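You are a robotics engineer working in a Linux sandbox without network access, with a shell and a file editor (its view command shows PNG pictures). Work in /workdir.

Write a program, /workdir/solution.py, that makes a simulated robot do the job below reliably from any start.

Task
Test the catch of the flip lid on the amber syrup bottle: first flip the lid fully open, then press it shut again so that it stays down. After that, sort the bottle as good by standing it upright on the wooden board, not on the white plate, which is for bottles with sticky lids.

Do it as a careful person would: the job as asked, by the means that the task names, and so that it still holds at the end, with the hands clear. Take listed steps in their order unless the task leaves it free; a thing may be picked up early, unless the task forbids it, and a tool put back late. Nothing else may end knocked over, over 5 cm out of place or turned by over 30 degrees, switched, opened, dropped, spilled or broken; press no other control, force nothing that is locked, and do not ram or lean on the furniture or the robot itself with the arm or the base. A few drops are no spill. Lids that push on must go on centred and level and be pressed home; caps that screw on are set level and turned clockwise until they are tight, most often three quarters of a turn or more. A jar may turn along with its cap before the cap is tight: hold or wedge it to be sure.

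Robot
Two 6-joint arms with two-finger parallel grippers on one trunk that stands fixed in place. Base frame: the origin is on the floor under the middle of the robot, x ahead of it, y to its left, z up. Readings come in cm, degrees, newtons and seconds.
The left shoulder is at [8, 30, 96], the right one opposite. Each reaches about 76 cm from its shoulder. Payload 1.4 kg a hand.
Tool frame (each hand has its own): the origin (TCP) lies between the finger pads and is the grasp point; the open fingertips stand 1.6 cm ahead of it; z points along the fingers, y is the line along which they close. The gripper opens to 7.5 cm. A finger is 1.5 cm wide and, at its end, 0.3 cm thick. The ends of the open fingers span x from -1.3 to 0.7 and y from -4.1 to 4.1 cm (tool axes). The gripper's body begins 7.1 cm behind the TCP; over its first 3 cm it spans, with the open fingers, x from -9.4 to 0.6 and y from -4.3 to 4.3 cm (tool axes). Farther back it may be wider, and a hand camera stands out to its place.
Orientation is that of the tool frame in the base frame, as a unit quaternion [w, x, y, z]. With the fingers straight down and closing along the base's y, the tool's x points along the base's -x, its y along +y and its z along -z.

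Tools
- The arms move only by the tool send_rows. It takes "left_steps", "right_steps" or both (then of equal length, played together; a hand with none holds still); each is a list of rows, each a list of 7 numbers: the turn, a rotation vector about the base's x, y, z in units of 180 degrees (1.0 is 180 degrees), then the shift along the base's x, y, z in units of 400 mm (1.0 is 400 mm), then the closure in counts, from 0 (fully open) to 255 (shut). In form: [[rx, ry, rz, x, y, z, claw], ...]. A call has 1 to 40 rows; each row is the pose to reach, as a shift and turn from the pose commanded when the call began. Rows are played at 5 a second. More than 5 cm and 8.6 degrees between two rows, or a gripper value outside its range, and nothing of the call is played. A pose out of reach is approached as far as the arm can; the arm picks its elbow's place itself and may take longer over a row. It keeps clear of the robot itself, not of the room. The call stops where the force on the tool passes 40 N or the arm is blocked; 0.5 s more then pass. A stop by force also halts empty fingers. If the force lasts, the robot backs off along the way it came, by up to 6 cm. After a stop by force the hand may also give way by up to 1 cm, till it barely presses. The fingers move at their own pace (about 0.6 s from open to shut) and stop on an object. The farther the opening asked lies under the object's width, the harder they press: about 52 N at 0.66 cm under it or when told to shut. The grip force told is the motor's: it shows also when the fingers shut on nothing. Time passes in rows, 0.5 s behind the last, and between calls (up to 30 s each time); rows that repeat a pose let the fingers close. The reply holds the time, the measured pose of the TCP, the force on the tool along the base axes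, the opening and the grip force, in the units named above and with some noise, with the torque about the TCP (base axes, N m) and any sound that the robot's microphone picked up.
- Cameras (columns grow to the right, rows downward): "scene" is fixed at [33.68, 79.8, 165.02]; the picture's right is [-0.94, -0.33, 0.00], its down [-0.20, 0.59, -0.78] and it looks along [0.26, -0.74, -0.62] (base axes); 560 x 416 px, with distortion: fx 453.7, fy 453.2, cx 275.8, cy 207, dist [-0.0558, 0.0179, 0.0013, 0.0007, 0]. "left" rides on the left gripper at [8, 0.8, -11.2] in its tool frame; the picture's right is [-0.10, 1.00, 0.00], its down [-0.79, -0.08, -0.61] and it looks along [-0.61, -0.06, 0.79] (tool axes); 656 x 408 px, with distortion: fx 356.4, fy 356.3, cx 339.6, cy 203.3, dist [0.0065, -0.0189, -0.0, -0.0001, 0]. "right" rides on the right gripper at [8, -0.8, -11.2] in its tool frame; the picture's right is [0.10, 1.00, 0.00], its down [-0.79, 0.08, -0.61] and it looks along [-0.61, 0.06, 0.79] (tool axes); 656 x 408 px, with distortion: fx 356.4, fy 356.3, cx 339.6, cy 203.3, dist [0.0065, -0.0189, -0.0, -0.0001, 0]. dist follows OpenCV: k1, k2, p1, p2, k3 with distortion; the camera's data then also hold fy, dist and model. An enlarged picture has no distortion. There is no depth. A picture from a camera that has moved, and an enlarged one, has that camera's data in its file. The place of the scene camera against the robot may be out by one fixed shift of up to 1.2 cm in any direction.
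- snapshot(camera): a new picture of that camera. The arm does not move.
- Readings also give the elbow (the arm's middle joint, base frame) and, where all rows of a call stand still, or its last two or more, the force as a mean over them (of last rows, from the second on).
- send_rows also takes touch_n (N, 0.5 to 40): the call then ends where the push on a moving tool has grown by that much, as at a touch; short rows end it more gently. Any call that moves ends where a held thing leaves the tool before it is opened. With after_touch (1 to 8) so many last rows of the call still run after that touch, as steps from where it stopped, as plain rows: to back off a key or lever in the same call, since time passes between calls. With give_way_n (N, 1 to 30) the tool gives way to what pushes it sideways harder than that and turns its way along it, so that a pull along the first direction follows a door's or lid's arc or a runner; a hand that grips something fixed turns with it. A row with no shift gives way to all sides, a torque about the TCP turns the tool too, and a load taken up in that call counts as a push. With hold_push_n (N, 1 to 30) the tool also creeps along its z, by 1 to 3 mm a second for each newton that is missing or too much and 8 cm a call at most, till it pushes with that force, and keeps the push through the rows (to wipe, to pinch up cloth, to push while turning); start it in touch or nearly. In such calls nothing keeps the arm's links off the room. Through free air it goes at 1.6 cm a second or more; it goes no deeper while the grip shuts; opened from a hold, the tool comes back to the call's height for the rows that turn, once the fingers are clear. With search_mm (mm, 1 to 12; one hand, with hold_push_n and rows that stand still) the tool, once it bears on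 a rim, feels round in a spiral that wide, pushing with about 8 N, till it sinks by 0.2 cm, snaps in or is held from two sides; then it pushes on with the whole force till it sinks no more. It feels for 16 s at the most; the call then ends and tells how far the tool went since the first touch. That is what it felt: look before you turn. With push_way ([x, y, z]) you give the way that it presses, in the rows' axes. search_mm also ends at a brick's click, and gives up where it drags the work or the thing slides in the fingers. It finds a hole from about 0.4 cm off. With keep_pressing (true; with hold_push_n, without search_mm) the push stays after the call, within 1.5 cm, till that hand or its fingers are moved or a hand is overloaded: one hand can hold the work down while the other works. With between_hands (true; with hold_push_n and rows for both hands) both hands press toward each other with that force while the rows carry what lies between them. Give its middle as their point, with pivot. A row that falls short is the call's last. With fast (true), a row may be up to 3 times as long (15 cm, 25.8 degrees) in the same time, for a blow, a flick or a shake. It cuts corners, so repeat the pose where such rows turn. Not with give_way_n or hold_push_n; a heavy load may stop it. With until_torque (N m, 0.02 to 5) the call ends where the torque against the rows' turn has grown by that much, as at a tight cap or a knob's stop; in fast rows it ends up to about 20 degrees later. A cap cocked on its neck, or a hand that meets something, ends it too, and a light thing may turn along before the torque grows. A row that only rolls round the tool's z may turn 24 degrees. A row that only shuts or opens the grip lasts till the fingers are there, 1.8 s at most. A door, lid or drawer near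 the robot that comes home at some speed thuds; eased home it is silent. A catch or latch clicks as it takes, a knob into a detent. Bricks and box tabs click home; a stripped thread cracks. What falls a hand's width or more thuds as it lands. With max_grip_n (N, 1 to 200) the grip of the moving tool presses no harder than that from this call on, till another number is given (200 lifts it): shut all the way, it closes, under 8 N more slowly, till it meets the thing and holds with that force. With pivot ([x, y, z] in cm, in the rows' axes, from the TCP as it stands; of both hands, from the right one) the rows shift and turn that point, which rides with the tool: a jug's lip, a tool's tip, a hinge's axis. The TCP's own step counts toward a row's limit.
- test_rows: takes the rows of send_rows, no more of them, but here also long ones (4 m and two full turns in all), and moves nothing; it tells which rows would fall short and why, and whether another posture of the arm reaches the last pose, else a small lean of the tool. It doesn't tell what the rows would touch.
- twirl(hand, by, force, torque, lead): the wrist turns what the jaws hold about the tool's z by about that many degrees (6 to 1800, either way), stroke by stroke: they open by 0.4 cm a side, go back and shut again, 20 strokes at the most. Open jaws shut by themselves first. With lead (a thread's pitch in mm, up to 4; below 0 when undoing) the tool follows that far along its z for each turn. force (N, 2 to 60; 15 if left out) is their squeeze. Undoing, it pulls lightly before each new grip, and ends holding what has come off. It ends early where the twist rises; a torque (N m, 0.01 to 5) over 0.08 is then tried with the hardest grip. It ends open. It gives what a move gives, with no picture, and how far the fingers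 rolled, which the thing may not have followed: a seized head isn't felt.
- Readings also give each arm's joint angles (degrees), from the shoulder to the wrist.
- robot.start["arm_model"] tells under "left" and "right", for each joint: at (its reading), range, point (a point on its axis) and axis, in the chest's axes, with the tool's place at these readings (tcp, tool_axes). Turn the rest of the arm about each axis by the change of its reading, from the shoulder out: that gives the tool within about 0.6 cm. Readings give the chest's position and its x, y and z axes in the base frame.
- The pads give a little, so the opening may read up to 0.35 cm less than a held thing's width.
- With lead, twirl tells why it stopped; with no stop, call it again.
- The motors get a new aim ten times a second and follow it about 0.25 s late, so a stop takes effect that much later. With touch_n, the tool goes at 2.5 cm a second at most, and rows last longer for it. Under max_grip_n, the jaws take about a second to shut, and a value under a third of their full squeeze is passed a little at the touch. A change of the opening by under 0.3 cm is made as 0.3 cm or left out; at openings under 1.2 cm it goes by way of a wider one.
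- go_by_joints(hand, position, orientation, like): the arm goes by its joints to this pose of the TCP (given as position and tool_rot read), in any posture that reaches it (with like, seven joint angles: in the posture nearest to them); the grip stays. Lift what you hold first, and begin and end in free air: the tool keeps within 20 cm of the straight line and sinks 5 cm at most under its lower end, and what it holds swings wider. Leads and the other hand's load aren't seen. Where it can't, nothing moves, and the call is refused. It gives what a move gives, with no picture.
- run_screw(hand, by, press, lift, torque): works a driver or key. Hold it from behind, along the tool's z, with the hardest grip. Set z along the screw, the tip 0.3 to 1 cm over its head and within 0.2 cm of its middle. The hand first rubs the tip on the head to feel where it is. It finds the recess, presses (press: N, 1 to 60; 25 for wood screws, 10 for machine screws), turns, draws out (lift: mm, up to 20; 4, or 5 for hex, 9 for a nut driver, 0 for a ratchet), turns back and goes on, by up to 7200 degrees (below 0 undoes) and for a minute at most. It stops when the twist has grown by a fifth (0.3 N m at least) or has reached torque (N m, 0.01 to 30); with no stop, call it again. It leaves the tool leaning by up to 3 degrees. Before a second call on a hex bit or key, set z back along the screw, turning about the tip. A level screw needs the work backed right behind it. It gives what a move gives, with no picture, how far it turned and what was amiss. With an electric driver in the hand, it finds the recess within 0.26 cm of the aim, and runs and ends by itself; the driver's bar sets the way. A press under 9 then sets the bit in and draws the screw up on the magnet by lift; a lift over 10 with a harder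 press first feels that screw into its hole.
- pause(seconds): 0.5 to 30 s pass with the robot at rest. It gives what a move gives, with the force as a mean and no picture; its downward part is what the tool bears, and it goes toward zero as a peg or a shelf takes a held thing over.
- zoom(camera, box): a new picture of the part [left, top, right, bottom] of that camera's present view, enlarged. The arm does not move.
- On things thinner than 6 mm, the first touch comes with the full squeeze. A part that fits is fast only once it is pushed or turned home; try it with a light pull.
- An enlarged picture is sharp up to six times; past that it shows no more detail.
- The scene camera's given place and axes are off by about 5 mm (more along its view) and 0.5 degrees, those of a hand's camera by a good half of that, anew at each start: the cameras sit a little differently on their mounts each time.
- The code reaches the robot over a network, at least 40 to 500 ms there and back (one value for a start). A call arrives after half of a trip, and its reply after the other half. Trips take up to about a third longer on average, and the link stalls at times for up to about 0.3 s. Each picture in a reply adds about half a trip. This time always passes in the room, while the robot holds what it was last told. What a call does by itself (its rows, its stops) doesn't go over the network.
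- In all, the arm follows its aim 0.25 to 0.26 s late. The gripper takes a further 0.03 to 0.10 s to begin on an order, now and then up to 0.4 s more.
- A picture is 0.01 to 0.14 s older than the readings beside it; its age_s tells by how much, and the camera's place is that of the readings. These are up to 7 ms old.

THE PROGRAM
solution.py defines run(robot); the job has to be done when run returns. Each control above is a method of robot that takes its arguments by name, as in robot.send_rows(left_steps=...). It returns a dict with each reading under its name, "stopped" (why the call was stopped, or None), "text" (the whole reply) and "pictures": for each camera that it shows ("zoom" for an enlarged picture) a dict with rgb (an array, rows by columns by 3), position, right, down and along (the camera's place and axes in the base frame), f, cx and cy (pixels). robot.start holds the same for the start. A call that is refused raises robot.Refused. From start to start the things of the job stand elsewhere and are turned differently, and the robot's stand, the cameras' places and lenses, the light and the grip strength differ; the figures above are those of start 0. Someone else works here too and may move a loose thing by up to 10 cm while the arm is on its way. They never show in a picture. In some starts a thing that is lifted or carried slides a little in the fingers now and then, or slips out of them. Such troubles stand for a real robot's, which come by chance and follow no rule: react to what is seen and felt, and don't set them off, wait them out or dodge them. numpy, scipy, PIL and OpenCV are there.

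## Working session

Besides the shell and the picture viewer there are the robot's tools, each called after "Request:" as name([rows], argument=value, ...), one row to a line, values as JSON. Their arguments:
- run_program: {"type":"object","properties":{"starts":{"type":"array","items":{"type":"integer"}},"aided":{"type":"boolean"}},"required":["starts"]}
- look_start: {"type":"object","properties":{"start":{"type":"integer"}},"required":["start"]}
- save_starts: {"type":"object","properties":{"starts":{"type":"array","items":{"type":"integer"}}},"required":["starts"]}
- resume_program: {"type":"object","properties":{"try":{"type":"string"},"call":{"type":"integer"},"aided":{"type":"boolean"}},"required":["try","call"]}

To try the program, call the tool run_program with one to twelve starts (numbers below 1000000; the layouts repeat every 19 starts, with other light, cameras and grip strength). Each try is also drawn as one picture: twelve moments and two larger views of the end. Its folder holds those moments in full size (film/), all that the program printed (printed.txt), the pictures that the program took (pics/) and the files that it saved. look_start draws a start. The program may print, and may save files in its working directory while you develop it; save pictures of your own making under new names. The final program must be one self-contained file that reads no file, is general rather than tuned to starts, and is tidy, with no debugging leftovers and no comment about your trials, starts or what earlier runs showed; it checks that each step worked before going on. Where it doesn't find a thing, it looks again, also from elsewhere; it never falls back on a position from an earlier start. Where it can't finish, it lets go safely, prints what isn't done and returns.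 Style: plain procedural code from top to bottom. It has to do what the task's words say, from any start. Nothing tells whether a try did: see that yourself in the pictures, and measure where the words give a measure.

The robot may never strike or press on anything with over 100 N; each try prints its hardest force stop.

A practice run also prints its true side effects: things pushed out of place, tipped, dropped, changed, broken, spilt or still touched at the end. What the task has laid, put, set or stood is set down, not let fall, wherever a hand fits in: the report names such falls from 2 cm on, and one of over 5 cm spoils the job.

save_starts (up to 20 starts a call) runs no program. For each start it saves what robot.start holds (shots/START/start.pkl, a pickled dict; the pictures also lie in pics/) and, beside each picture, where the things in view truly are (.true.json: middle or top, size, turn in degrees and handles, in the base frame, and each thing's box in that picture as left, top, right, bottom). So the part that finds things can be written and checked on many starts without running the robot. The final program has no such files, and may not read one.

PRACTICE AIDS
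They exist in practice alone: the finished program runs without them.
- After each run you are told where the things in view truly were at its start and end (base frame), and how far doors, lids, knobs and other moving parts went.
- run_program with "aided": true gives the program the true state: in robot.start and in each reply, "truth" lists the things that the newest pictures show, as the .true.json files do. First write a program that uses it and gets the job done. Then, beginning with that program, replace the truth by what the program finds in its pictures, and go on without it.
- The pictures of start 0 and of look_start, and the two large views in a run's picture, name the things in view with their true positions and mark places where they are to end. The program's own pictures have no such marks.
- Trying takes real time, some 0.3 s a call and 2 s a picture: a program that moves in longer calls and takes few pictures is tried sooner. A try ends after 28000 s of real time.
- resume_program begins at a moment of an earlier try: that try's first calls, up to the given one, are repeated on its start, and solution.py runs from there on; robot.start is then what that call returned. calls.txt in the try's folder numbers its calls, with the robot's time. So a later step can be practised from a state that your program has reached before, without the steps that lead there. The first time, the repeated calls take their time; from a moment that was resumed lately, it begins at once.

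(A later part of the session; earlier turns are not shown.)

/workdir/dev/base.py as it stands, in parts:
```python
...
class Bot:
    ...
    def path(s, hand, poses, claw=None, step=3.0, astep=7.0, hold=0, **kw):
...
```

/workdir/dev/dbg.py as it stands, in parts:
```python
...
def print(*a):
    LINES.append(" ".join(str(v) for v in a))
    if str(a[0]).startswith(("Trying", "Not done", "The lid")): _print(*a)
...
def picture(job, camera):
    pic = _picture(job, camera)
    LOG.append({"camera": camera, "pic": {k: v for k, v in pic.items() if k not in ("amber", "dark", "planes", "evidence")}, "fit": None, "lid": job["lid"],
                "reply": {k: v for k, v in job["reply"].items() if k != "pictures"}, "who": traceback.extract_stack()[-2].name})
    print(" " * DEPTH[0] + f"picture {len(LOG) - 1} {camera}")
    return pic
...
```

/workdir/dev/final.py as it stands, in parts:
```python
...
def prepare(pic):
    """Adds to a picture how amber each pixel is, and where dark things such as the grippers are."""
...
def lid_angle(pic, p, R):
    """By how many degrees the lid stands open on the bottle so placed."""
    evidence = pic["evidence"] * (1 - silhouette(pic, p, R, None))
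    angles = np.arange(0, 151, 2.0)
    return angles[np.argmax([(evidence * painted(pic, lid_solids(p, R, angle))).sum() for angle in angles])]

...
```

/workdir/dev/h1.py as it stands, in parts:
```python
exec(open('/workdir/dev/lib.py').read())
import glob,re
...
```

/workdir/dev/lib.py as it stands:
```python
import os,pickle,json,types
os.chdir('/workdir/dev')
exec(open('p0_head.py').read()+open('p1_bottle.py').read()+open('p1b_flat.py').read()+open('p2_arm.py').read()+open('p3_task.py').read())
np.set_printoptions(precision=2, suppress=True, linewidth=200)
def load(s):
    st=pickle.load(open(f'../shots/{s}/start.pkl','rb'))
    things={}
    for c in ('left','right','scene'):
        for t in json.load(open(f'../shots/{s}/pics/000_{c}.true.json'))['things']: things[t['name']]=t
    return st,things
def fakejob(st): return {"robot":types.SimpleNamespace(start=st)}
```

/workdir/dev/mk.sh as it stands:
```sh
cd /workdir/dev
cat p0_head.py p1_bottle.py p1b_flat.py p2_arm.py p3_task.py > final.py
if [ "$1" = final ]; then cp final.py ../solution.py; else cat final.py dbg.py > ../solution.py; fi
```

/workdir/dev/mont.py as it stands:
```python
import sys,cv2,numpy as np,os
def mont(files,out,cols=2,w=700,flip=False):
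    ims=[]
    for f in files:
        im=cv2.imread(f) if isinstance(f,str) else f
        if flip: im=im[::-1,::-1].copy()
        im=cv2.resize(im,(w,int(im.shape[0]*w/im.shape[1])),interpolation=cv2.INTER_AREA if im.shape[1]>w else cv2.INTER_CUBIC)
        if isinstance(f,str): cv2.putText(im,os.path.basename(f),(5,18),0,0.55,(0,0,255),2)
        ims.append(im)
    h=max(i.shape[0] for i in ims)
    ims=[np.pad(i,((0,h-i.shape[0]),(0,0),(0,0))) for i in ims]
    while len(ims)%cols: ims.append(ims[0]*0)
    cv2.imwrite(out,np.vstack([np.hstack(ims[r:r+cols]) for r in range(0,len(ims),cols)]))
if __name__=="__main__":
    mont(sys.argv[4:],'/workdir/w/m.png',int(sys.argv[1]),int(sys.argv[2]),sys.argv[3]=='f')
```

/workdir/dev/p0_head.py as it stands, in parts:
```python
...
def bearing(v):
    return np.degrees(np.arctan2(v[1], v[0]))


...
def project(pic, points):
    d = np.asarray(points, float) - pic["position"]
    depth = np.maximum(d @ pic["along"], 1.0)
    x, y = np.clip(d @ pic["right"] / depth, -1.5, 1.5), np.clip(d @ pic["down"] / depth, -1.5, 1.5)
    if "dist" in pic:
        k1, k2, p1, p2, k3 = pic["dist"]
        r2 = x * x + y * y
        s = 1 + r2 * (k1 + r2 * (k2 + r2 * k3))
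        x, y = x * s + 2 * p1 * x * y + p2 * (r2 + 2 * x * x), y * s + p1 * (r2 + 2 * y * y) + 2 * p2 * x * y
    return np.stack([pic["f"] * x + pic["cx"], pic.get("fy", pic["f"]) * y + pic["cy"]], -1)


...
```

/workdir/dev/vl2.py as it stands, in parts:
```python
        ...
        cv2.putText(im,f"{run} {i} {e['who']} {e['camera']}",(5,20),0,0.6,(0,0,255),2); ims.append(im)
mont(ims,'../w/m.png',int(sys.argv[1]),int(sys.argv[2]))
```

```bash
cd /workdir/dev; cat > ds.py <<'EOF'
exec(open('/workdir/dev/lib.py').read())
import glob,re,sys
def entries(pattern):
    for d in sorted(glob.glob('../runs/'+pattern)):
        if not os.path.exists(d+'/dbg.txt'): continue
        L=pickle.load(open(d+'/log.pkl','rb')); cur=None
        for l in open(d+'/dbg.txt'):
            m=re.search(r'lid ([-\d.]+) b \(\[([^\]]*)\], ([-\d.]+), (\d+)',l)
            if m: cur=dict(angle=float(m.group(1)),centre=np.array(eval(m.group(2))),yaw=float(m.group(3)),tilt=float(m.group(4)))
            m=re.search(r'picture (\d+)',l)
            if m: yield dict(L[int(m.group(1))],run=d[8:],i=int(m.group(1)),truth=cur)
if __name__=='__main__':
    D=[e for e in entries(sys.argv[1]) if e['who']=='look_close' and e['camera']=='right' and abs(e['pic']['right'][2])>0.7 and e['fit']]
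    pickle.dump(D,open('/workdir/w/lid.pkl','wb')); print(len(D))
EOF
python3 ds.py '01[34]*'; cat > l1.py <<'EOF'
exec(open('/workdir/dev/lib.py').read())
from mont import mont
D=pickle.load(open('/workdir/w/lid.pkl','rb'))
ims=[];seen=set()
for e in D:
    pic=prepare(e['pic']); f=e['fit']; a=lid_angle(pic,f['p'],f['R']); t=e['truth']['angle']
    view=round(bearing(f['R'].T@(f['p']-pic['position'])))
    key=(e['run'],view>100,round(t/10))
    if key in seen: continue
    seen.add(key)
    if abs(a-t)>12 or (view>100 and len(ims)%3==0):
        c=project(pic,f['p']+f['R']@[0,1,18]).astype(int)
        cut=lambda im: np.rot90(im[max(c[1]-70,0):c[1]+70,c[0]-60:c[0]+60],1 if pic['right'][2]>0 else 3)
        im=np.vstack([cut(pic['rgb'][:,:,::-1]),np.dstack([cut((pic['evidence']*127+128).astype(np.uint8))]*3)]).copy()
        cv2.putText(im,f"{e['run'][9:]} v{view} {t:.0f}>{a:.0f}",(2,12),0,0.4,(0,0,255),1); ims.append(im)
print(len(ims)); mont(ims[:18],'../w/m.png',9,175)
EOF
python3 l1.py
```

```text
123
11
```

View /workdir/w/m.png

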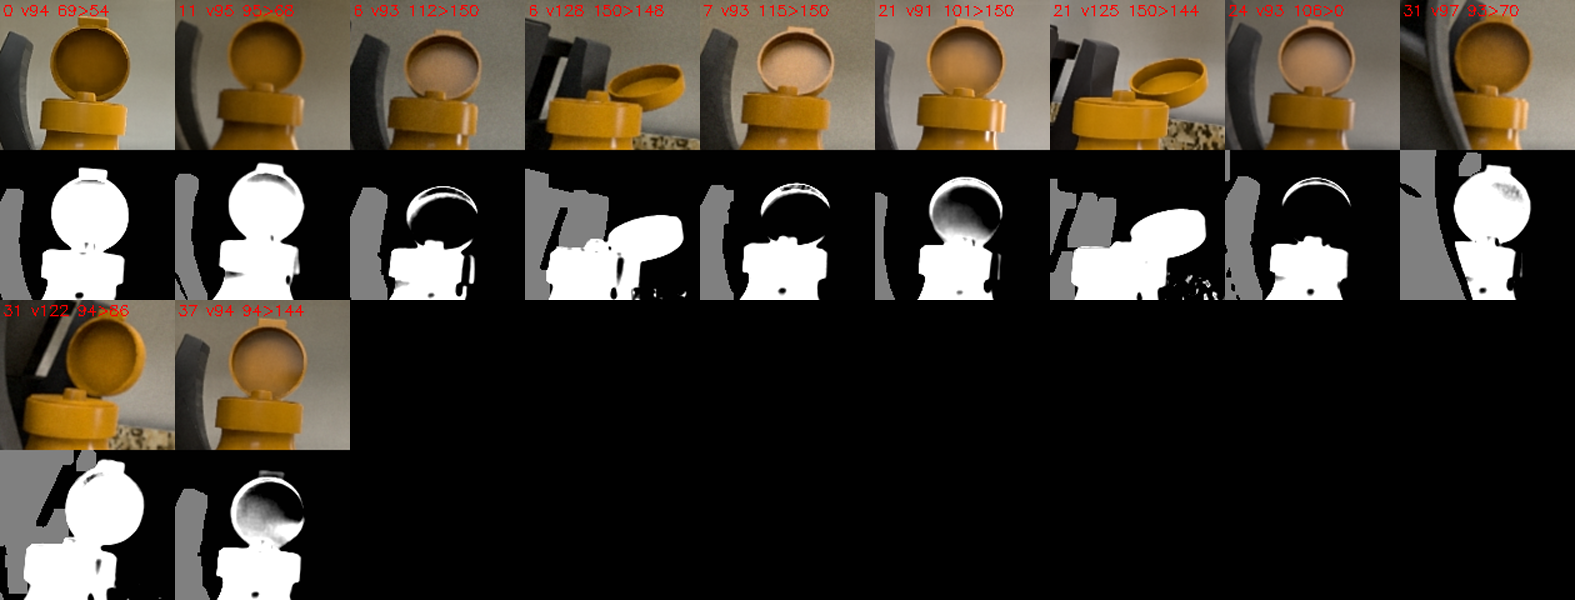

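```bash
cd /workdir/dev; grep -A34 "> swing_open" ../runs/013_start0/dbg.txt | cut -c1-140; grep -h -A16 "> press_shut" ../runs/014_start21/dbg.txt | cut -c1-140
```

```text
> swing_open t=131.7
 . r [ 41.61  -8.01 104.81] lag [ 0.03  0.09 -0.34] F [-0.4, -1.0, 1.0] g 0.0 lid 69.0 b ([45.6, -5.4, 97.3], -76.0, 1) 
 . r [ 42.85  -7.25 105.74] lag [0.15 0.14 0.55] F [0.1, -0.8, -2.3] g 0.0 lid 69.0 b ([45.6, -5.5, 97.3], -76.0, 1) 
 . r [ 43.    -7.28 106.45] lag [0.13 0.14 0.47] F [0.5, -0.5, -2.8] g 0.0 lid 69.0 b ([45.6, -5.5, 97.3], -76.0, 1) 
 . r [ 50.42  -5.32 107.36] lag [0.47 0.09 0.06] F [-4.1, -0.3, 0.0] g 0.0 lid 147.9 b ([45.6, -5.5, 97.3], -76.0, 1) 
 . r [ 50.38  -5.23 107.17] lag [ 0.3  -0.17 -1.56] F [-2.5, -0.5, 0.3] g 0.0 lid 150.0 b ([45.6, -5.5, 97.3], -76.0, 1) 
 . r [ 48.15 -12.39 109.72] lag [-0.12 -0.03  0.17] F [6.5, 1.0, 0.8] g 0.0 lid 150.0 b ([45.6, -5.5, 97.3], -76.0, 1) 
. r [ 47.93 -12.46 109.59] lag [0.1  0.04 0.3 ] F [1.1, 0.9, -0.7] g 7.47 lid 150.0 b ([45.6, -5.5, 97.3], -76.0, 1) 
. r [ 45.56 -12.91 107.05] lag [ 0.18  0.06 -0.45] F [4.6, 0.1, 1.7] g 7.47 lid 150.0 b ([45.6, -5.5, 97.3], -76.0, 1) 
. r [ 45.55 -12.97 106.38] lag [ 0.25  0.04 -0.45] F [0.4, 0.0, 2.6] g 7.47 lid 150.0 b ([45.6, -5.5, 97.3], -76.0, 1) 
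> look_close t=150.7
 picture 12 right
< look_close [47.91 -5.02 88.64] yaw -76 score 0.88 shown 0.90 edges 0.54 lid 146.00 lean [-1.2  -6.64  0.1 ]
> swing_shut t=150.7
 . r [ 45.51 -13.01 106.06] lag [ 0.29  0.08 -0.13] F [-0.5, 0.3, -0.4] g 0.0 lid 150.0 b ([45.6, -5.5, 97.3], -76.0, 1) 
 . r [ 51.65 -10.89 104.07] lag [ 0.46  0.29 -0.42] F [-6.8, -0.4, -0.8] g 0.0 lid 150.0 b ([45.6, -5.5, 97.3], -76.0, 1) 
 . r [ 51.85 -10.69 103.84] lag [ 0.49  0.26 -0.31] F [-5.1, -0.6, 0.1] g 0.0 lid 150.0 b ([45.6, -5.5, 97.3], -76.0, 1) 
 . r [ 48.3   -6.16 108.98] lag [-0.52  0.49 -1.35] F [6.4, -1.0, 3.6] g 0.0 lid 57.1 b ([45.6, -5.5, 97.3], -76.0, 1) 
> press_shut t=163.4
 . r [ 48.28  -6.16 108.95] lag [-0.5   0.49 -1.32] F [2.8, -0.8, 2.2] g 0.0 lid 56.5 b ([45.6, -5.5, 97.3], -76.0, 1) 
 . r [ 47.1   -5.7  107.38] lag [-0.1   0.21  0.29] F [3.7, 0.3, -0.4] g 0.0 lid 14.0 b ([45.6, -5.4, 97.3], -76.0, 1) 
 . r [ 46.66  -5.65 108.03] lag [-0.07  0.12  0.19] F [7.0, 1.5, 0.6] g 0.0 lid 14.0 b ([45.6, -5.5, 97.3], -76.0, 1) 
 . r [ 46.31  -5.8  106.5 ] lag [ 0.09  0.11 -1.8 ] F [-1.4, -1.1, 3.3] g 0.0 lid 5.1 b ([45.6, -5.5, 97.3], -76.0, 1) 
 . r [ 46.33  -5.82 106.5 ] lag [ 0.07  0.13 -1.8 ] F [-4.6, -1.7, 1.5] g 0.0 lid 5.0 b ([45.6, -5.5, 97.3], -76.0, 1) 
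 . r [ 46.3   -5.78 106.5 ] lag [ 0.1   0.09 -1.8 ] F [-1.6, -0.8, 0.1] g 0.0 lid 4.7 b ([45.6, -5.5, 97.3], -76.0, 1) 
 . r [ 46.25  -5.82 106.25] lag [ 0.15  0.13 -1.55] F [-4.1, -1.4, 1.3] g 0.0 lid -0.0 b ([45.6, -5.5, 97.3], -76.0, 1) ['heard: click']
 . r [ 42.37  -8.97 108.24] lag [ 0.15 -0.23  0.2 ] F [4.9, 2.2, 0.3] g 0.0 lid -0.0 b ([45.6, -5.5, 97.3], -76.0, 1) 
. r [ 42.36  -8.98 108.24] lag [ 0.16 -0.22  0.2 ] F [2.4, 1.5, 0.2] g 7.5 lid -0.0 b ([45.6, -5.5, 97.3], -76.0, 1) 
. r [ 41.86  -7.72 105.54] lag [ 0.31  0.12 -0.24] F [0.5, -1.9, 2.7] g 7.5 lid -0.0 b ([45.6, -5.5, 97.3], -76.0, 1) 
. r [ 42.    -7.82 105.1 ] lag [ 0.43  0.15 -0.12] F [-1.8, -0.7, 3.1] g 7.5 lid -0.0 b ([45.6, -5.5, 97.3], -76.0, 1) 
> look_close t=182.2
 picture 13 right
< look_close [47.27 -5.49 88.15] yaw -76 score 0.78 shown 0.81 edges 0.49 lid 0.00 lean [-1.93 -4.9   0.16]
. r [ 37.84 -10.57 104.47] lag [-0.08 -0.08  0.02] F [3.6, 1.3, -0.8] g 7.5 lid -0.0 b ([45.6, -5.5, 97.3], -76.0, 1) 
. r [ 26.87 -30.04 109.82] lag [0.13 0.04 0.18] F [-2.0, 1.1, -5.7] g 7.5 lid -0.0 b ([45.6, -5.5, 97.3], -76.0, 1) 
> press_shut t=128.0
 . r [ 45.82  -6.95 108.24] lag [-0.39  0.05  0.16] F [3.8, -0.3, 1.5] g 0.0 lid 5.5 b ([46.8, -6.5, 97.3], -78.0, 0) 
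 . r [ 45.07  -6.93 108.71] lag [-0.42  0.23 -0.26] F [7.9, 0.2, 1.4] g 0.0 lid 5.5 b ([46.8, -6.5, 97.3], -78.0, 0) 
 . r [ 44.51  -6.81 108.74] lag [-0.41  0.12 -0.15] F [6.9, 0.1, -0.5] g 0.0 lid 5.5 b ([46.8, -6.5, 97.3], -78.0, 0) 
 . r [ 44.31  -6.88 108.55] lag [-0.4   0.09 -3.47] F [1.2, 0.8, 6.5] g 0.0 lid 5.0 b ([46.7, -6.5, 97.3], -78.0, 1) 
 . r [ 44.29  -6.88 108.56] lag [-0.38  0.09 -3.48] F [0.7, -0.9, 4.8] g 0.0 lid 5.0 b ([46.7, -6.5, 97.3], -78.0, 1) 
 . r [ 44.3   -6.86 108.55] lag [-0.39  0.07 -3.47] F [-0.3, -0.7, 4.3] g 0.0 lid 5.0 b ([46.7, -6.5, 97.3], -78.0, 1) 
 . r [ 44.34  -6.95 108.52] lag [-0.43  0.16 -3.44] F [0.4, 0.6, 4.4] g 0.0 lid 5.0 b ([46.7, -6.6, 97.3], -78.0, 1) 
 . r [ 44.26  -6.89 108.51] lag [-0.35  0.1  -3.43] F [-1.2, -0.7, 3.7] g 0.0 lid 4.9 b ([46.7, -6.6, 97.3], -78.0, 1) 
 . r [ 44.24  -7.   108.23] lag [-0.33  0.21 -3.15] F [-2.3, -0.3, 2.0] g 0.0 lid -0.0 b ([46.7, -6.6, 97.3], -78.0, 1) ['heard: click']
 . r [ 39.96 -10.34 108.62] lag [0.01 0.04 0.19] F [2.2, 1.8, -1.4] g 0.0 lid -0.0 b ([46.7, -6.6, 97.3], -78.0, 1) 
. r [ 39.96 -10.33 108.78] lag [0.01 0.03 0.03] F [2.6, 1.1, 0.6] g 7.5 lid -0.0 b ([46.7, -6.6, 97.3], -78.0, 1) 
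. r [ 39.41  -8.97 106.03] lag [ 0.24  0.28 -0.36] F [0.2, -0.6, 5.0] g 7.5 lid -0.0 b ([46.7, -6.6, 97.3], -78.0, 1) 
. r [ 39.62  -8.9  105.5 ] lag [0.44 0.25 0.11] F [-4.0, -1.7, 1.4] g 7.5 lid -0.0 b ([46.7, -6.6, 97.3], -78.0, 1) 
. r [ 39.85  -8.86 105.9 ] lag [0.45 0.2  0.09] F [-2.1, -1.3, 0.4] g 7.5 lid -0.0 b ([46.7, -6.6, 97.3], -78.0, 1) 
> look_close t=152.4
 picture 15 right
```

```bash
cd /workdir/dev; cat > sl.py <<'EOF'
import sys,re,glob,numpy as np
for d in sorted(sum([glob.glob(f'/workdir/runs/{a}*') for a in sys.argv[1:]],[])):
    out=[];on=False;prev=None
    for l in open(d+'/dbg.txt'):
        m=re.match(r' *\. (\w) \[([^\]]*)\].* g ([\d.]+) lid .* b \(\[([^\]]*)\], ([-\d.]+), (\d+)',l)
        if m:
            p=np.array(m.group(2).split(),float); b=np.array(eval(m.group(4)))
            if on and m.group(1)==hand: out.append(f"{b[2]-p[2]-z0:.1f}"+(f"/{m.group(6)}" if int(m.group(6))>3 else ""))
            prev=(m.group(1),b[2]-p[2])
        if re.match(r' *> lift',l) and not on: on=True; hand,z0=prev; out.append(f'| {hand}{"C" if z0<-4 else "B"}')
        if re.match(r' *> set_down',l): out.append('v')
        if re.match(r' *> (survey|look )',l) or (on and len(out)>1 and out[-2]=='v'): on=False
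    print(d[-11:],' '.join(out))
EOF
python3 sl.py 013 014
```

```text
/013_start0 | rB -0.3 -0.3 -0.4 -0.9/5 v -0.8 | lB -0.1 -0.1 -0.1 -0.1 -0.2/4 v -0.1/4 | lB -0.2 -0.1 0.0 0.1 0.2 0.2 v 0.4
/013_start1 | lB -0.3 -0.3 -0.3 -0.7/4 -0.8/6 -0.4/6 v -0.2/6 | rB -0.1 -0.0 0.0 0.0 -0.4/5 v -0.3/4 | lC -0.3 0.0 v 0.1 | lC -0.3 0.0 v 0.1 | lC -0.3 -0.0 0.4/5 v 0.6/6 | lB -0.4 -0.3 -0.2 -0.3 -0.4 -0.3/4 -0.3/4 -0.3/5 -0.4/5 -0.4/5 v -0.1/5
013_start11 | lB -0.4 -0.4 -0.4 -0.4 v -0.1 | lB -0.3 -0.3 -0.1 -0.0 0.2 0.3 0.5 v 0.6
013_start14 
/013_start3 | rC -0.1 -0.2 -0.1 v 0.1 | lB -0.2 -0.2 -0.2 -0.1 -0.1 -0.2 -0.2/4 v 0.1
/013_start6 | lC -0.2 -0.3 -0.3 0.1 v 0.2 | lB -0.2 -0.2 -1.0 -1.0 -1.1/4 -1.1/4 v -0.8
/013_start7 | rC -0.2 -0.3 -0.2 -0.2 -0.1 0.1 v 0.2 | rB -2.7/4 -2.6 -2.4 -2.0 v -1.9 | lB -2.5 -2.6 v -2.2 | lB -0.2 -0.3 -0.8 -0.9 -1.4/5 -1.5/5 -1.4/5 v -1.1
/013_start9 | lB -0.3 -0.2 -0.2 0.0 0.0/4 v 0.2/4 | lB -0.2 -0.1 -0.1 -0.0 0.0 0.0 v 0.2
/014_start1 | lB -0.2 -0.1 -0.2 -0.6/4 -0.5/5 0.0/6 v 0.1/7 | rB -0.1 0.1 0.0/4 -0.5/6 v -0.4/6 | rC 0.0 0.2 v 0.3 | lB -0.2 -0.2 -0.3 -0.3/4 -0.2/6 -0.2/7 -0.3/8 -0.3/8 v -0.1/7
014_start14 
014_start21 | lB -0.2 -0.1 -0.2 -0.2 -0.2 -0.1 v 0.2 | lB -0.1 -0.1 -0.1 -0.0 0.1 0.1 -0.4 v -0.2
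014_start23 | rB -0.1 -0.3 -0.2 -0.2 v -0.0 | rC -0.1 -0.1 -0.3 v -0.1 | lB -0.2 -0.1 -0.1 -0.1 -0.0 0.1 0.0/4 -0.0 v 0.2/4
014_start24 | rC -0.2 -0.2 -0.4 -0.5 v -0.1 | lB -0.1 -0.1 -0.0 -1.2 -1.0 -1.4 v -1.1
014_start29 | lB -0.2 -0.3 -0.2/4 v 0.0/4 | lB -0.1 -0.0 -0.2 -0.2 -0.3 -0.3 -0.2 v 0.0
014_start31 | rC -0.2 -0.2 -0.3 -0.4 -0.3 v 0.1 | lB -0.1 -0.1 -0.1 -0.1 0.0 0.1 0.2 0.2/4 v 0.4/4
014_start32 | rB -0.2 -0.2 -0.2 -0.2 0.3 v 0.4 | lB -0.1 -0.1 -0.2 0.3 v 0.4 | lB -0.3 -0.3 -0.4 -0.4 -0.4 -0.4/4 v -0.2
014_start34 
014_start35 | lB -0.1 -0.2 -0.2 -0.0 v 0.1 | lB -0.1 -0.2 -0.1 -0.1 -0.0 -0.4 -0.4 -0.5 v -0.7
014_start36 | lB -0.2 -0.2 -0.2 -0.3 -0.6 v -0.3 | rB -0.1 -0.1 -0.1 0.0 0.2 v 0.4 | lC -0.3 -5.9 v -4.7 | lC -7.0 v -5.8 | lC -0.3 -0.3 -0.1 -0.1 v 0.0 | lB -0.2 -0.1 -0.2 -0.1 -0.0 0.0 0.0 v 0.3
014_start37 | lB -0.3 -0.3 -0.3 -0.4 -0.1 v 0.1 | lB -0.3 -0.3 -0.2 -0.2 -0.2 -0.1 -0.2 -0.2 v 0.1
```

```bash
cd /workdir/dev && wc -l p*.py mk.sh dbg.py && cat p0_head.py p1_bottle.py
```

```text
  125 p0_head.py
  261 p1_bottle.py
   53 p1b_flat.py
  217 p2_arm.py
  410 p3_task.py
   17 pl.py
   18 pl2.py
    3 mk.sh
   59 dbg.py
 1163 total
import numpy as np
import cv2
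from scipy.ndimage import map_coordinates
from scipy.optimize import least_squares
from scipy.spatial.transform import Rotation

UP = np.array([0.0, 0.0, 1.0])
COUNTER_Z = 89.0
BOARD_HALVES, BOARD_HEIGHT, PLATE_RADIUS = np.array([15.0, 10.0]), 2.2, 10.0
CELL = 0.5
GRID = np.stack(np.meshgrid(np.arange(15, 105, CELL), np.arange(-70, 70, CELL), indexing="ij"), -1)
STIFFNESS = np.array([8000.0, 8000.0, 8000.0, 8000.0, 1000.0, 1000.0, 1000.0])  # of the joints, N cm per radian

# The bottle in its own axes (cm): origin under its middle, x along the hinge, the tab toward -y.
# Rows of the profiles: height, half width, half depth, squareness of the cross-section.
BODY_PROFILE = [[0, 2.9, 1.55, 2.55], [0, 3.28, 1.95, 2.55], [0.12, 3.44, 2.15, 2.55], [0.4, 3.58, 2.27, 2.55],
                [10.1, 3.6, 2.28, 2.55], [10.6, 3.53, 2.21, 2.55], [11.2, 3.36, 2.06, 2.65], [12, 2.97, 1.8, 2.65],
                [13, 2.47, 1.74, 2.45], [14, 1.97, 1.76, 2.25], [14.6, 1.67, 1.64, 2], [15.38, 1.53, 1.53, 2],
                [15.4, 1.8, 1.8, 2], [15.45, 1.84, 1.84, 2], [16.6, 1.84, 1.84, 2], [16.62, 1.7, 1.7, 2]]
LID_PROFILE = [[16.66, 1.5, 1.5, 2], [16.66, 1.78, 1.78, 2], [16.7, 1.82, 1.82, 2], [17.45, 1.82, 1.82, 2],
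               [17.56, 1.77, 1.77, 2], [17.6, 1.66, 1.66, 2], [17.6, 1.4, 1.4, 2]]
# White patches of the labels: side (-1 is the tab's), left, right, bottom, top.
LABELS = [(-1, -2.52, 2.52, 7.5, 9.1), (-1, -3.05, 3.05, 5.85, 6.65), (-1, 0.0, 3.05, 1.6, 2.2), (1, -2.72, 2.72, 2.05, 7.7)]
HINGE = np.array([0.0, 1.9, 16.7])
TAB = np.array([[x, y, z] for x in (-0.7, 0.7) for y in (-2.28, -1.7) for z in (16.87, 17.15)])
WEIGHT = 3.4

SIDE = {"left": 1, "right": -1}
TRAVEL_Z, HOVER = COUNTER_Z + 24, 2.3
WORK_SPOT = np.array([47.0, -6.0])
# The ends of the shut fingers in tool axes: their middle, the corner of the straight side and of the sloped side.
TIP, STRAIGHT_CORNER, SLOPED_CORNER = (0, 0, 1.62), (0.6, 0, 1.62), (-0.7, 0, 1.62)
# Ways to grip the bottle: the fingers' heading in its axes and pitch, how high, how far short of its axis, the width there.
BODY_GRIPS = [{"heading": h, "pitch": 18, "height": 9.0, "short": 0.5, "width": 4.5} for h in (0, 180)]
STEADYING_GRIP = dict(BODY_GRIPS[0], short=1.6)
CAP_GRIPS = [{"heading": h + k, "pitch": 6, "height": 15.8, "short": 0.0, "width": 3.7}
             for h in (90, 270) for k in (0, -14, 14, -28, 28)]


# ---------------------------------------------------------------- geometry

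def unit(v):
    v = np.asarray(v, float)
    return v / np.linalg.norm(v)


def spin(rotvec):
    return cv2.Rodrigues(np.asarray(rotvec, float))[0]


def rotvec(R):
    return Rotation.from_matrix(R).as_rotvec()


def turn(axis, degrees):
    return spin(unit(axis) * np.radians(degrees))


def degrees_between(A, B):
    return np.degrees(np.linalg.norm(rotvec(A @ B.T)))


def swing(a, b):
    """The least turn that takes the direction a to the direction b."""
    axis = np.cross(unit(a), unit(b))
    return spin(axis * np.arccos(np.clip(unit(a) @ unit(b), -1, 1)) / (np.linalg.norm(axis) + 1e-12))


def wrap(degrees):
    return (degrees + 180.0) % 360.0 - 180.0


def bearing(v):
    return np.degrees(np.arctan2(v[1], v[0]))


def level(heading):
    return np.array([np.cos(np.radians(heading)), np.sin(np.radians(heading)), 0.0])


def outward(hand, p):
    """The heading from a hand's shoulder to a place."""
    return bearing(p[:2] - np.array([6.0, 30.0 * SIDE[hand]]))


def tool_axes(heading, pitch, roll=0.0):
    """The tool's axes with the fingers along `heading` and `pitch` degrees below level."""
    return turn(UP, heading) @ turn([0, 1, 0], pitch - 90) @ np.diag([-1.0, 1.0, -1.0]) @ turn(UP, roll)


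def pose_at(bottle, point, heading, pitch, roll=0.0, part=(0, 0, 0)):
    """The tool's pose that puts its `part` at `point`; the point and the heading are in the bottle's axes."""
    R = bottle["R"] @ tool_axes(heading, pitch, roll)
    return bottle["p"] + bottle["R"] @ point - R @ part, R


def upright(xy, z, yaw):
    return {"p": np.r_[xy, z], "R": turn(UP, yaw)}


def yaw_of(bottle):
    return bearing(bottle["R"][:, 0])


def project(pic, points):
    d = np.asarray(points, float) - pic["position"]
    depth = np.maximum(d @ pic["along"], 1.0)
    x, y = np.clip(d @ pic["right"] / depth, -1.5, 1.5), np.clip(d @ pic["down"] / depth, -1.5, 1.5)
    if "dist" in pic:
        k1, k2, p1, p2, k3 = pic["dist"]
        r2 = x * x + y * y
        s = 1 + r2 * (k1 + r2 * (k2 + r2 * k3))
        x, y = x * s + 2 * p1 * x * y + p2 * (r2 + 2 * x * x), y * s + p1 * (r2 + 2 * y * y) + 2 * p2 * x * y
    return np.stack([pic["f"] * x + pic["cx"], pic.get("fy", pic["f"]) * y + pic["cy"]], -1)


def ray(pic, pixel):
    K = np.array([[pic["f"], 0, pic["cx"]], [0, pic.get("fy", pic["f"]), pic["cy"]], [0, 0, 1.0]])
    x, y = cv2.undistortPoints(np.array([[pixel]], float), K, np.array(pic.get("dist", np.zeros(5)), float)).ravel()
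    return unit(pic["along"] + x * pic["right"] + y * pic["down"])


def sample(image, pixels, outside=np.nan):
    return map_coordinates(image, [pixels[..., 1], pixels[..., 0]], order=1, cval=outside)


# ---------------------------------------------------------------- seeing the bottle

def shell(profile):
    """Rings of surface points along a profile, with their normals."""
    profile = np.array(profile, float)
    rows = [profile[0]]
    for a, b in zip(profile[:-1], profile[1:]):
        n = int(max(1, np.ceil((b[0] - a[0]) / 0.25)))
        rows += [a + (b - a) * k / n for k in range(1, n + 1)]
    z, a, b, n = [v[:, None] for v in np.array(rows).T]
    t = np.radians(np.arange(0, 360, 5.0))
    r = (np.abs(np.cos(t)) ** n + np.abs(np.sin(t)) ** n) ** (-1 / n)
    points = np.stack([a * r * np.cos(t), b * r * np.sin(t), z + 0 * r], -1)
    normals = np.cross(np.roll(points, -1, 1) - np.roll(points, 1, 1), np.gradient(points, axis=0))
    return points, normals / np.linalg.norm(normals, axis=-1, keepdims=True)


def on_label(points, margin):
    x, y, z = np.moveaxis(points, -1, 0)
    hit = np.zeros(x.shape, bool)
    for side, left, right, bottom, top in LABELS:
        hit |= (y * side > 0) & (x > left - margin) & (x < right + margin) & (z > bottom - margin) & (z < top + margin)
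    return hit


def on_face(side, x, z):
    return np.stack([x, side * 2.28 * (1 - np.abs(x / 3.59) ** 2.55) ** (1 / 2.55), z], -1)


def face_normals(side, x):
    normals = side * np.cross(UP, on_face(side, x + 0.02, 0 * x) - on_face(side, x - 0.02, 0 * x))
    return normals / np.linalg.norm(normals, axis=-1, keepdims=True)


def label_borders():
    """Points on the borders of the two large white patches, the same a little inward, and their normals."""
    parts = []
    for side, left, right, bottom, top in (LABELS[0], LABELS[3]):
        spots = [(x, z, dx, 0) for x, dx in ((left, 0.05), (right, -0.05)) for z in np.arange(bottom + 0.3, top - 0.2, 0.15)]
        spots += [(x, z, 0, dz) for z, dz in ((bottom, 0.05), (top, -0.05)) for x in np.arange(left + 0.3, right - 0.2, 0.4)]
        x, z, dx, dz = np.array(spots).T
        parts.append([on_face(side, x, z), on_face(side, x + dx, z + dz), face_normals(side, x)])
    return np.concatenate(parts, axis=1)


BODY, LID, BORDERS = shell(BODY_PROFILE), shell(LID_PROFILE), label_borders()


def swung(points, angle):
    """Points of the lid when it is open by `angle` degrees."""
    return (points - HINGE) @ turn([-1, 0, 0], angle).T + HINGE


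def prepare(pic):
    """Adds to a picture how amber each pixel is, and where dark things such as the grippers are."""
    pic = dict(pic)
    c = cv2.GaussianBlur(pic["rgb"].astype(np.float32), (0, 0), 0.7) + 3.0
    green, blue = c[..., 1] / c[..., 0], c[..., 2] / c[..., 0]
    pic["amber"] = (np.clip((0.42 - blue) / 0.16, 0, 1) * np.clip((green - 0.42) / 0.08, 0, 1)
                    * np.clip((1.0 - green) / 0.1, 0, 1) * np.clip((c[..., 0] - 30) / 25, 0, 1))
    dark = ((c.max(-1) < 75) & (pic["amber"] < 0.5)).astype(np.uint8)
    pic["dark"] = cv2.morphologyEx(dark, cv2.MORPH_OPEN, np.ones((9, 9), np.uint8)).astype(np.float32)
    pic["evidence"] = (2 * pic["amber"] - 1) * (1 - pic["dark"])
    pic["planes"] = [cv2.GaussianBlur(np.sqrt(pic["rgb"][..., i] + 8.0), (0, 0), 0.6) for i in range(3)]
    return pic


def painted(pic, solids):
    mask = np.zeros(pic["amber"].shape, np.uint8)
    for solid in solids:
        pixels = np.round(project(pic, solid.reshape(-1, 3)) * 16).astype(np.int32)
        cv2.fillConvexPoly(mask, cv2.convexHull(pixels), 1, shift=4)
    return mask


def lid_solids(p, R, angle):
    return [] if angle is None else [swung(part, angle) @ R.T + p for part in (LID[0], TAB)]


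def silhouette(pic, p, R, angle):
    rings = BODY[0][:, ::2] @ R.T + p
    return painted(pic, [rings[i:i + 2] for i in range(len(rings) - 1)] + lid_solids(p, R, angle))


def rim(pic, points, normals, mask):
    """Which points of a shell lie on the silhouette's border, and the outward directions there."""
    view = points - pic["position"]
    facing = (normals * view).sum(-1) / np.linalg.norm(view, axis=-1)
    grazing = np.zeros(facing.shape, bool)
    for axis, shift in ((0, 1), (0, -1), (1, 1), (1, -1)):
        beside = np.roll(facing, shift, axis)
        flips = (facing * beside <= 0) & (np.abs(facing) <= np.abs(beside))
        if axis == 0:
            flips[min(shift, 0)] = False
        grazing |= flips
    pixels = project(pic, points[grazing])
    out = project(pic, points[grazing] + 0.05 * normals[grazing]) - pixels
    out /= np.linalg.norm(out, axis=1, keepdims=True) + 1e-9
    free = sample(mask.astype(np.float32), pixels + 2.2 * out, 1.0) < 0.5
    grazing[grazing] = free
    return grazing, out[free]


def edge_odds(pic, pixels, out, offsets, glint):
    """For offsets along each outward direction: how much the picture there looks like the amber's border."""
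    pad = 2 * (glint + 4)
    s = np.arange(offsets[0] - pad / 2, offsets[-1] + pad / 2 + 0.01, 0.5)
    line = pixels[:, None] + out[:, None] * s[:, None]
    amber = sample(pic["amber"], line, 0.0)
    colour = np.stack([sample(plane, line, 0.0) for plane in pic["planes"]], -1)
    hidden = sample(pic["dark"], line, 1.0)
    k = np.arange(pad, len(s) - pad)
    slope = np.linalg.norm(np.roll(colour, -2, 1) - np.roll(colour, 2, 1), axis=-1)
    crest = (slope[:, k] / (np.max([slope[:, k + i] for i in range(-4, 5)], 0) + 1e-6)) ** 8
    inside, outside = amber[:, k - 3] + amber[:, k - 6], amber[:, k + 4] + amber[:, k + 7]
    near = np.max([amber[:, k - i] for i in range(2, pad, 2)], 0)
    odds = crest * np.tanh(slope[:, k] / 1.2) * (1 - outside / 2) * (0.15 + 0.25 * inside + 0.35 * near)
    return odds * (1 - hidden[:, k + 6])


def expected(pic, p, R, angle):
    """The bottle as it should look: 1 where amber, -1 on the labels' white, -0.5 just around it."""
    mask = silhouette(pic, p, R, angle)
    width = 2 * max(3, int(0.6 * pic["f"] / np.linalg.norm(p + 9 * UP - pic["position"]))) + 1
    image = np.where(mask, 1.0, -0.5 * cv2.dilate(mask, np.ones((width, width), np.uint8))).astype(np.float32)
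    for side, left, right, bottom, top in LABELS:
        x = np.linspace(left, right, 25)
        low, high = (on_face(side, x, z + 0 * x) @ R.T + p for z in (bottom, top))
        facing = (face_normals(side, x) @ R.T * (pic["position"] - low)).sum(-1) > 0
        if facing.sum() > 1:
            border = project(pic, np.vstack([low[facing], high[facing][::-1]]))
            cv2.fillPoly(image, [np.round(border * 16).astype(np.int32)], -1.0 if top - bottom > 1 else 0.0, shift=4)
    return image


def likeness(pic, p, R, angle):
    """How well the picture shows the bottle so placed (1 at best), and what share of it is in sight."""
    image = expected(pic, p, R, angle)
    score = (image * pic["evidence"]).sum() / ((np.abs(image) * (1 - pic["dark"])).sum() + 1e-6)
    return score, 1 - sample(pic["dark"], project(pic, BODY[0][:, ::6] @ R.T + p), 1.0).mean()


def slide_onto(pic, p, R, angle, reach):
    """Shifts the model across the view, by up to `reach` cm, to where it matches the picture best."""
    image = expected(pic, p, R, angle)
    x, y, w, h = cv2.boundingRect((image != 0).astype(np.uint8))
    if w == 0:
        return p
    scale = pic["f"] / max((p + 9 * UP - pic["position"]) @ pic["along"], 8.0)
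    m = int(reach * scale) + 1
    match = cv2.matchTemplate(np.pad(pic["evidence"], m)[y:y + h + 2 * m, x:x + w + 2 * m], image[y:y + h, x:x + w], cv2.TM_CCORR)
    du, dv = np.array(cv2.minMaxLoc(match)[3]) - m
    return p + (du * pic["right"] + dv * pic["down"]) / scale


def model_edges(pic, p, R, angle):
    """The model's points that should show as edges, and their directions away from the amber."""
    mask = silhouette(pic, p, R, angle)
    chosen, out = rim(pic, BODY[0] @ R.T + p, BODY[1] @ R.T, mask)
    keep = ~on_label(BODY[0][chosen], 0.3) & ((BODY[0][chosen][:, 2] < 16.3) | (angle is not None))
    points, out = [BODY[0][chosen][keep]], [out[keep]]
    if angle is not None:
        lid = swung(LID[0], angle)
        chosen, lid_out = rim(pic, lid @ R.T + p, LID[1] @ (R @ turn([-1, 0, 0], angle)).T, mask)
        points.append(lid[chosen])
        out.append(lid_out)
    view = pic["position"] - (BORDERS[0] @ R.T + p)
    shown = (BORDERS[2] @ R.T * view).sum(-1) > 0.3 * np.linalg.norm(view, axis=-1)
    inward = project(pic, BORDERS[1][shown] @ R.T + p) - project(pic, BORDERS[0][shown] @ R.T + p)
    points.append(BORDERS[0][shown])
    out.append(inward / (np.linalg.norm(inward, axis=1, keepdims=True) + 1e-9))
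    return np.vstack(points), np.vstack(out)


def fit_bottle(pic, p, R, angle, reaches, prior):
    """Draws the model onto the picture's edges, from `reaches` cm off. With angle None the lid is left out."""
    for reach in reaches:
        if reach > 1:
            p, reach = slide_onto(pic, p, R, angle, reach), 0.8
        points, out = model_edges(pic, p, R, angle)
        if len(points) < 30:
            return None
        middle = p + 9 * R[:, 2]
        scale = pic["f"] / max((middle - pic["position"]) @ pic["along"], 8.0)
        offsets = np.arange(-1, 1.001, 0.5 / np.ceil(reach * scale + 2)) * np.ceil(reach * scale + 2)
        pixels = project(pic, points @ R.T + p)
        odds = edge_odds(pic, pixels, out, offsets, int(0.25 * scale))

        def placed(x):
            dR = spin(x[3:] / 10)
            return middle + dR @ (p - middle) + x[:3], dR @ R

        def shifts(x):
            q, S = placed(x)
            return np.r_[((project(pic, points @ S.T + q) - pixels) * out).sum(1), prior(q, S)]

        n, x, now = len(points), np.zeros(6), shifts(np.zeros(6))
        J = np.array([(shifts(0.01 * e) - now) / 0.01 for e in np.eye(6)]).T
        for blur in np.geomspace(max(reach * scale / 1.5, 0.8), max(reach * scale / 5, 0.8), 12):
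            at = now + J @ x
            pull = odds ** (1 + (blur > 3)) * np.exp(-0.5 * ((offsets - at[:n, None]) / blur) ** 2)
            support = pull.sum(1)
            weight = np.r_[support / (support + 0.4) / (2 + 0.5 * blur) ** 2, np.ones(len(now) - n)]
            miss = np.r_[pull @ offsets / (support + 1e-9), np.zeros(len(now) - n)] - at
            x = x + np.linalg.solve(J.T @ (J * weight[:, None]) + 0.05 * np.eye(6), J.T @ (weight * miss))
        p, R = placed(x)
    score, shown = likeness(pic, p, R, angle)
    return {"p": p, "R": R, "score": score, "shown": shown, "edges": (support / (support + 0.4)).mean()}


def amber_blobs(pic):
    mask = cv2.morphologyEx((pic["amber"] > 0.6).astype(np.uint8), cv2.MORPH_OPEN, np.ones((3, 3), np.uint8))
    count, labels, stats, _ = cv2.connectedComponentsWithStats(mask)
    largest = sorted(range(1, count), key=lambda i: -stats[i, 4])[:4]
    return [np.argwhere(labels == i)[:, ::-1].astype(float) for i in largest if stats[i, 4] >= 60]


def standing(pivot, foot_z, lean_deg, foot_cm):
    """Expects an upright bottle at a known height, seen by a camera that may be turned wrongly about `pivot`."""
    def prior(p, R):
        foot = pivot + swing(R[:, 2], UP) @ (p - pivot)
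        return np.r_[np.degrees(R[:2, 2]) / lean_deg, (foot[2] - foot_z) / foot_cm]
    return prior


def sound(fit):
    return bool(fit) and fit["score"] > 0.62 and fit["edges"] > 0.5


def search_bottle(pic, angle, prior):
    """Looks for the upright bottle anywhere in the picture."""
    best = None
    for blob in amber_blobs(pic):
        way = ray(pic, blob.mean(0))
        up = unit(project(pic, pic["position"] + 50 * way + UP) - project(pic, pic["position"] + 50 * way))
        height = blob @ up
        top = ray(pic, blob[height > height.max() - 0.08 * np.ptp(height)].mean(0))
        span = np.ptp(height) * (way @ pic["along"]) ** 1.5 / pic["f"]
        ranges = [(17.6 * np.hypot(*way[:2]) + 4.5 * abs(way[2])) / max(span, 1e-3)]
        if top[2] < -0.2:
            ranges.append((COUNTER_Z + 17.4 - pic["position"][2]) / top[2])
        for distance in ranges:
            p = pic["position"] + top * distance * (way[:2] @ way[:2] / (top[:2] @ top[:2]) if distance == ranges[0] else 1) ** 0.5 - 17.2 * UP
            if not (20 < p[0] < 100 and abs(p[1]) < 70 and abs(p[2] - COUNTER_Z) < 12):
                continue
            for yaw in range(0, 360, 45):
                fit = fit_bottle(pic, p, turn(UP, yaw), angle, (3, 1.1, 0.3), prior)
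                if fit and (best is None or fit["score"] * fit["shown"] ** 0.1 > best["score"] * best["shown"] ** 0.1):
                    best = fit
        if best and best["score"] > 0.65:
            break
    return best and fit_bottle(pic, best["p"], best["R"], angle, (0.4, 0.2), prior)



def lid_angle(pic, p, R):
    """By how many degrees the lid stands open on the bottle so placed."""
    evidence = pic["evidence"] * (1 - silhouette(pic, p, R, None))
    angles = np.arange(0, 151, 2.0)
    return angles[np.argmax([(evidence * painted(pic, lid_solids(p, R, angle))).sum() for angle in angles])]
```

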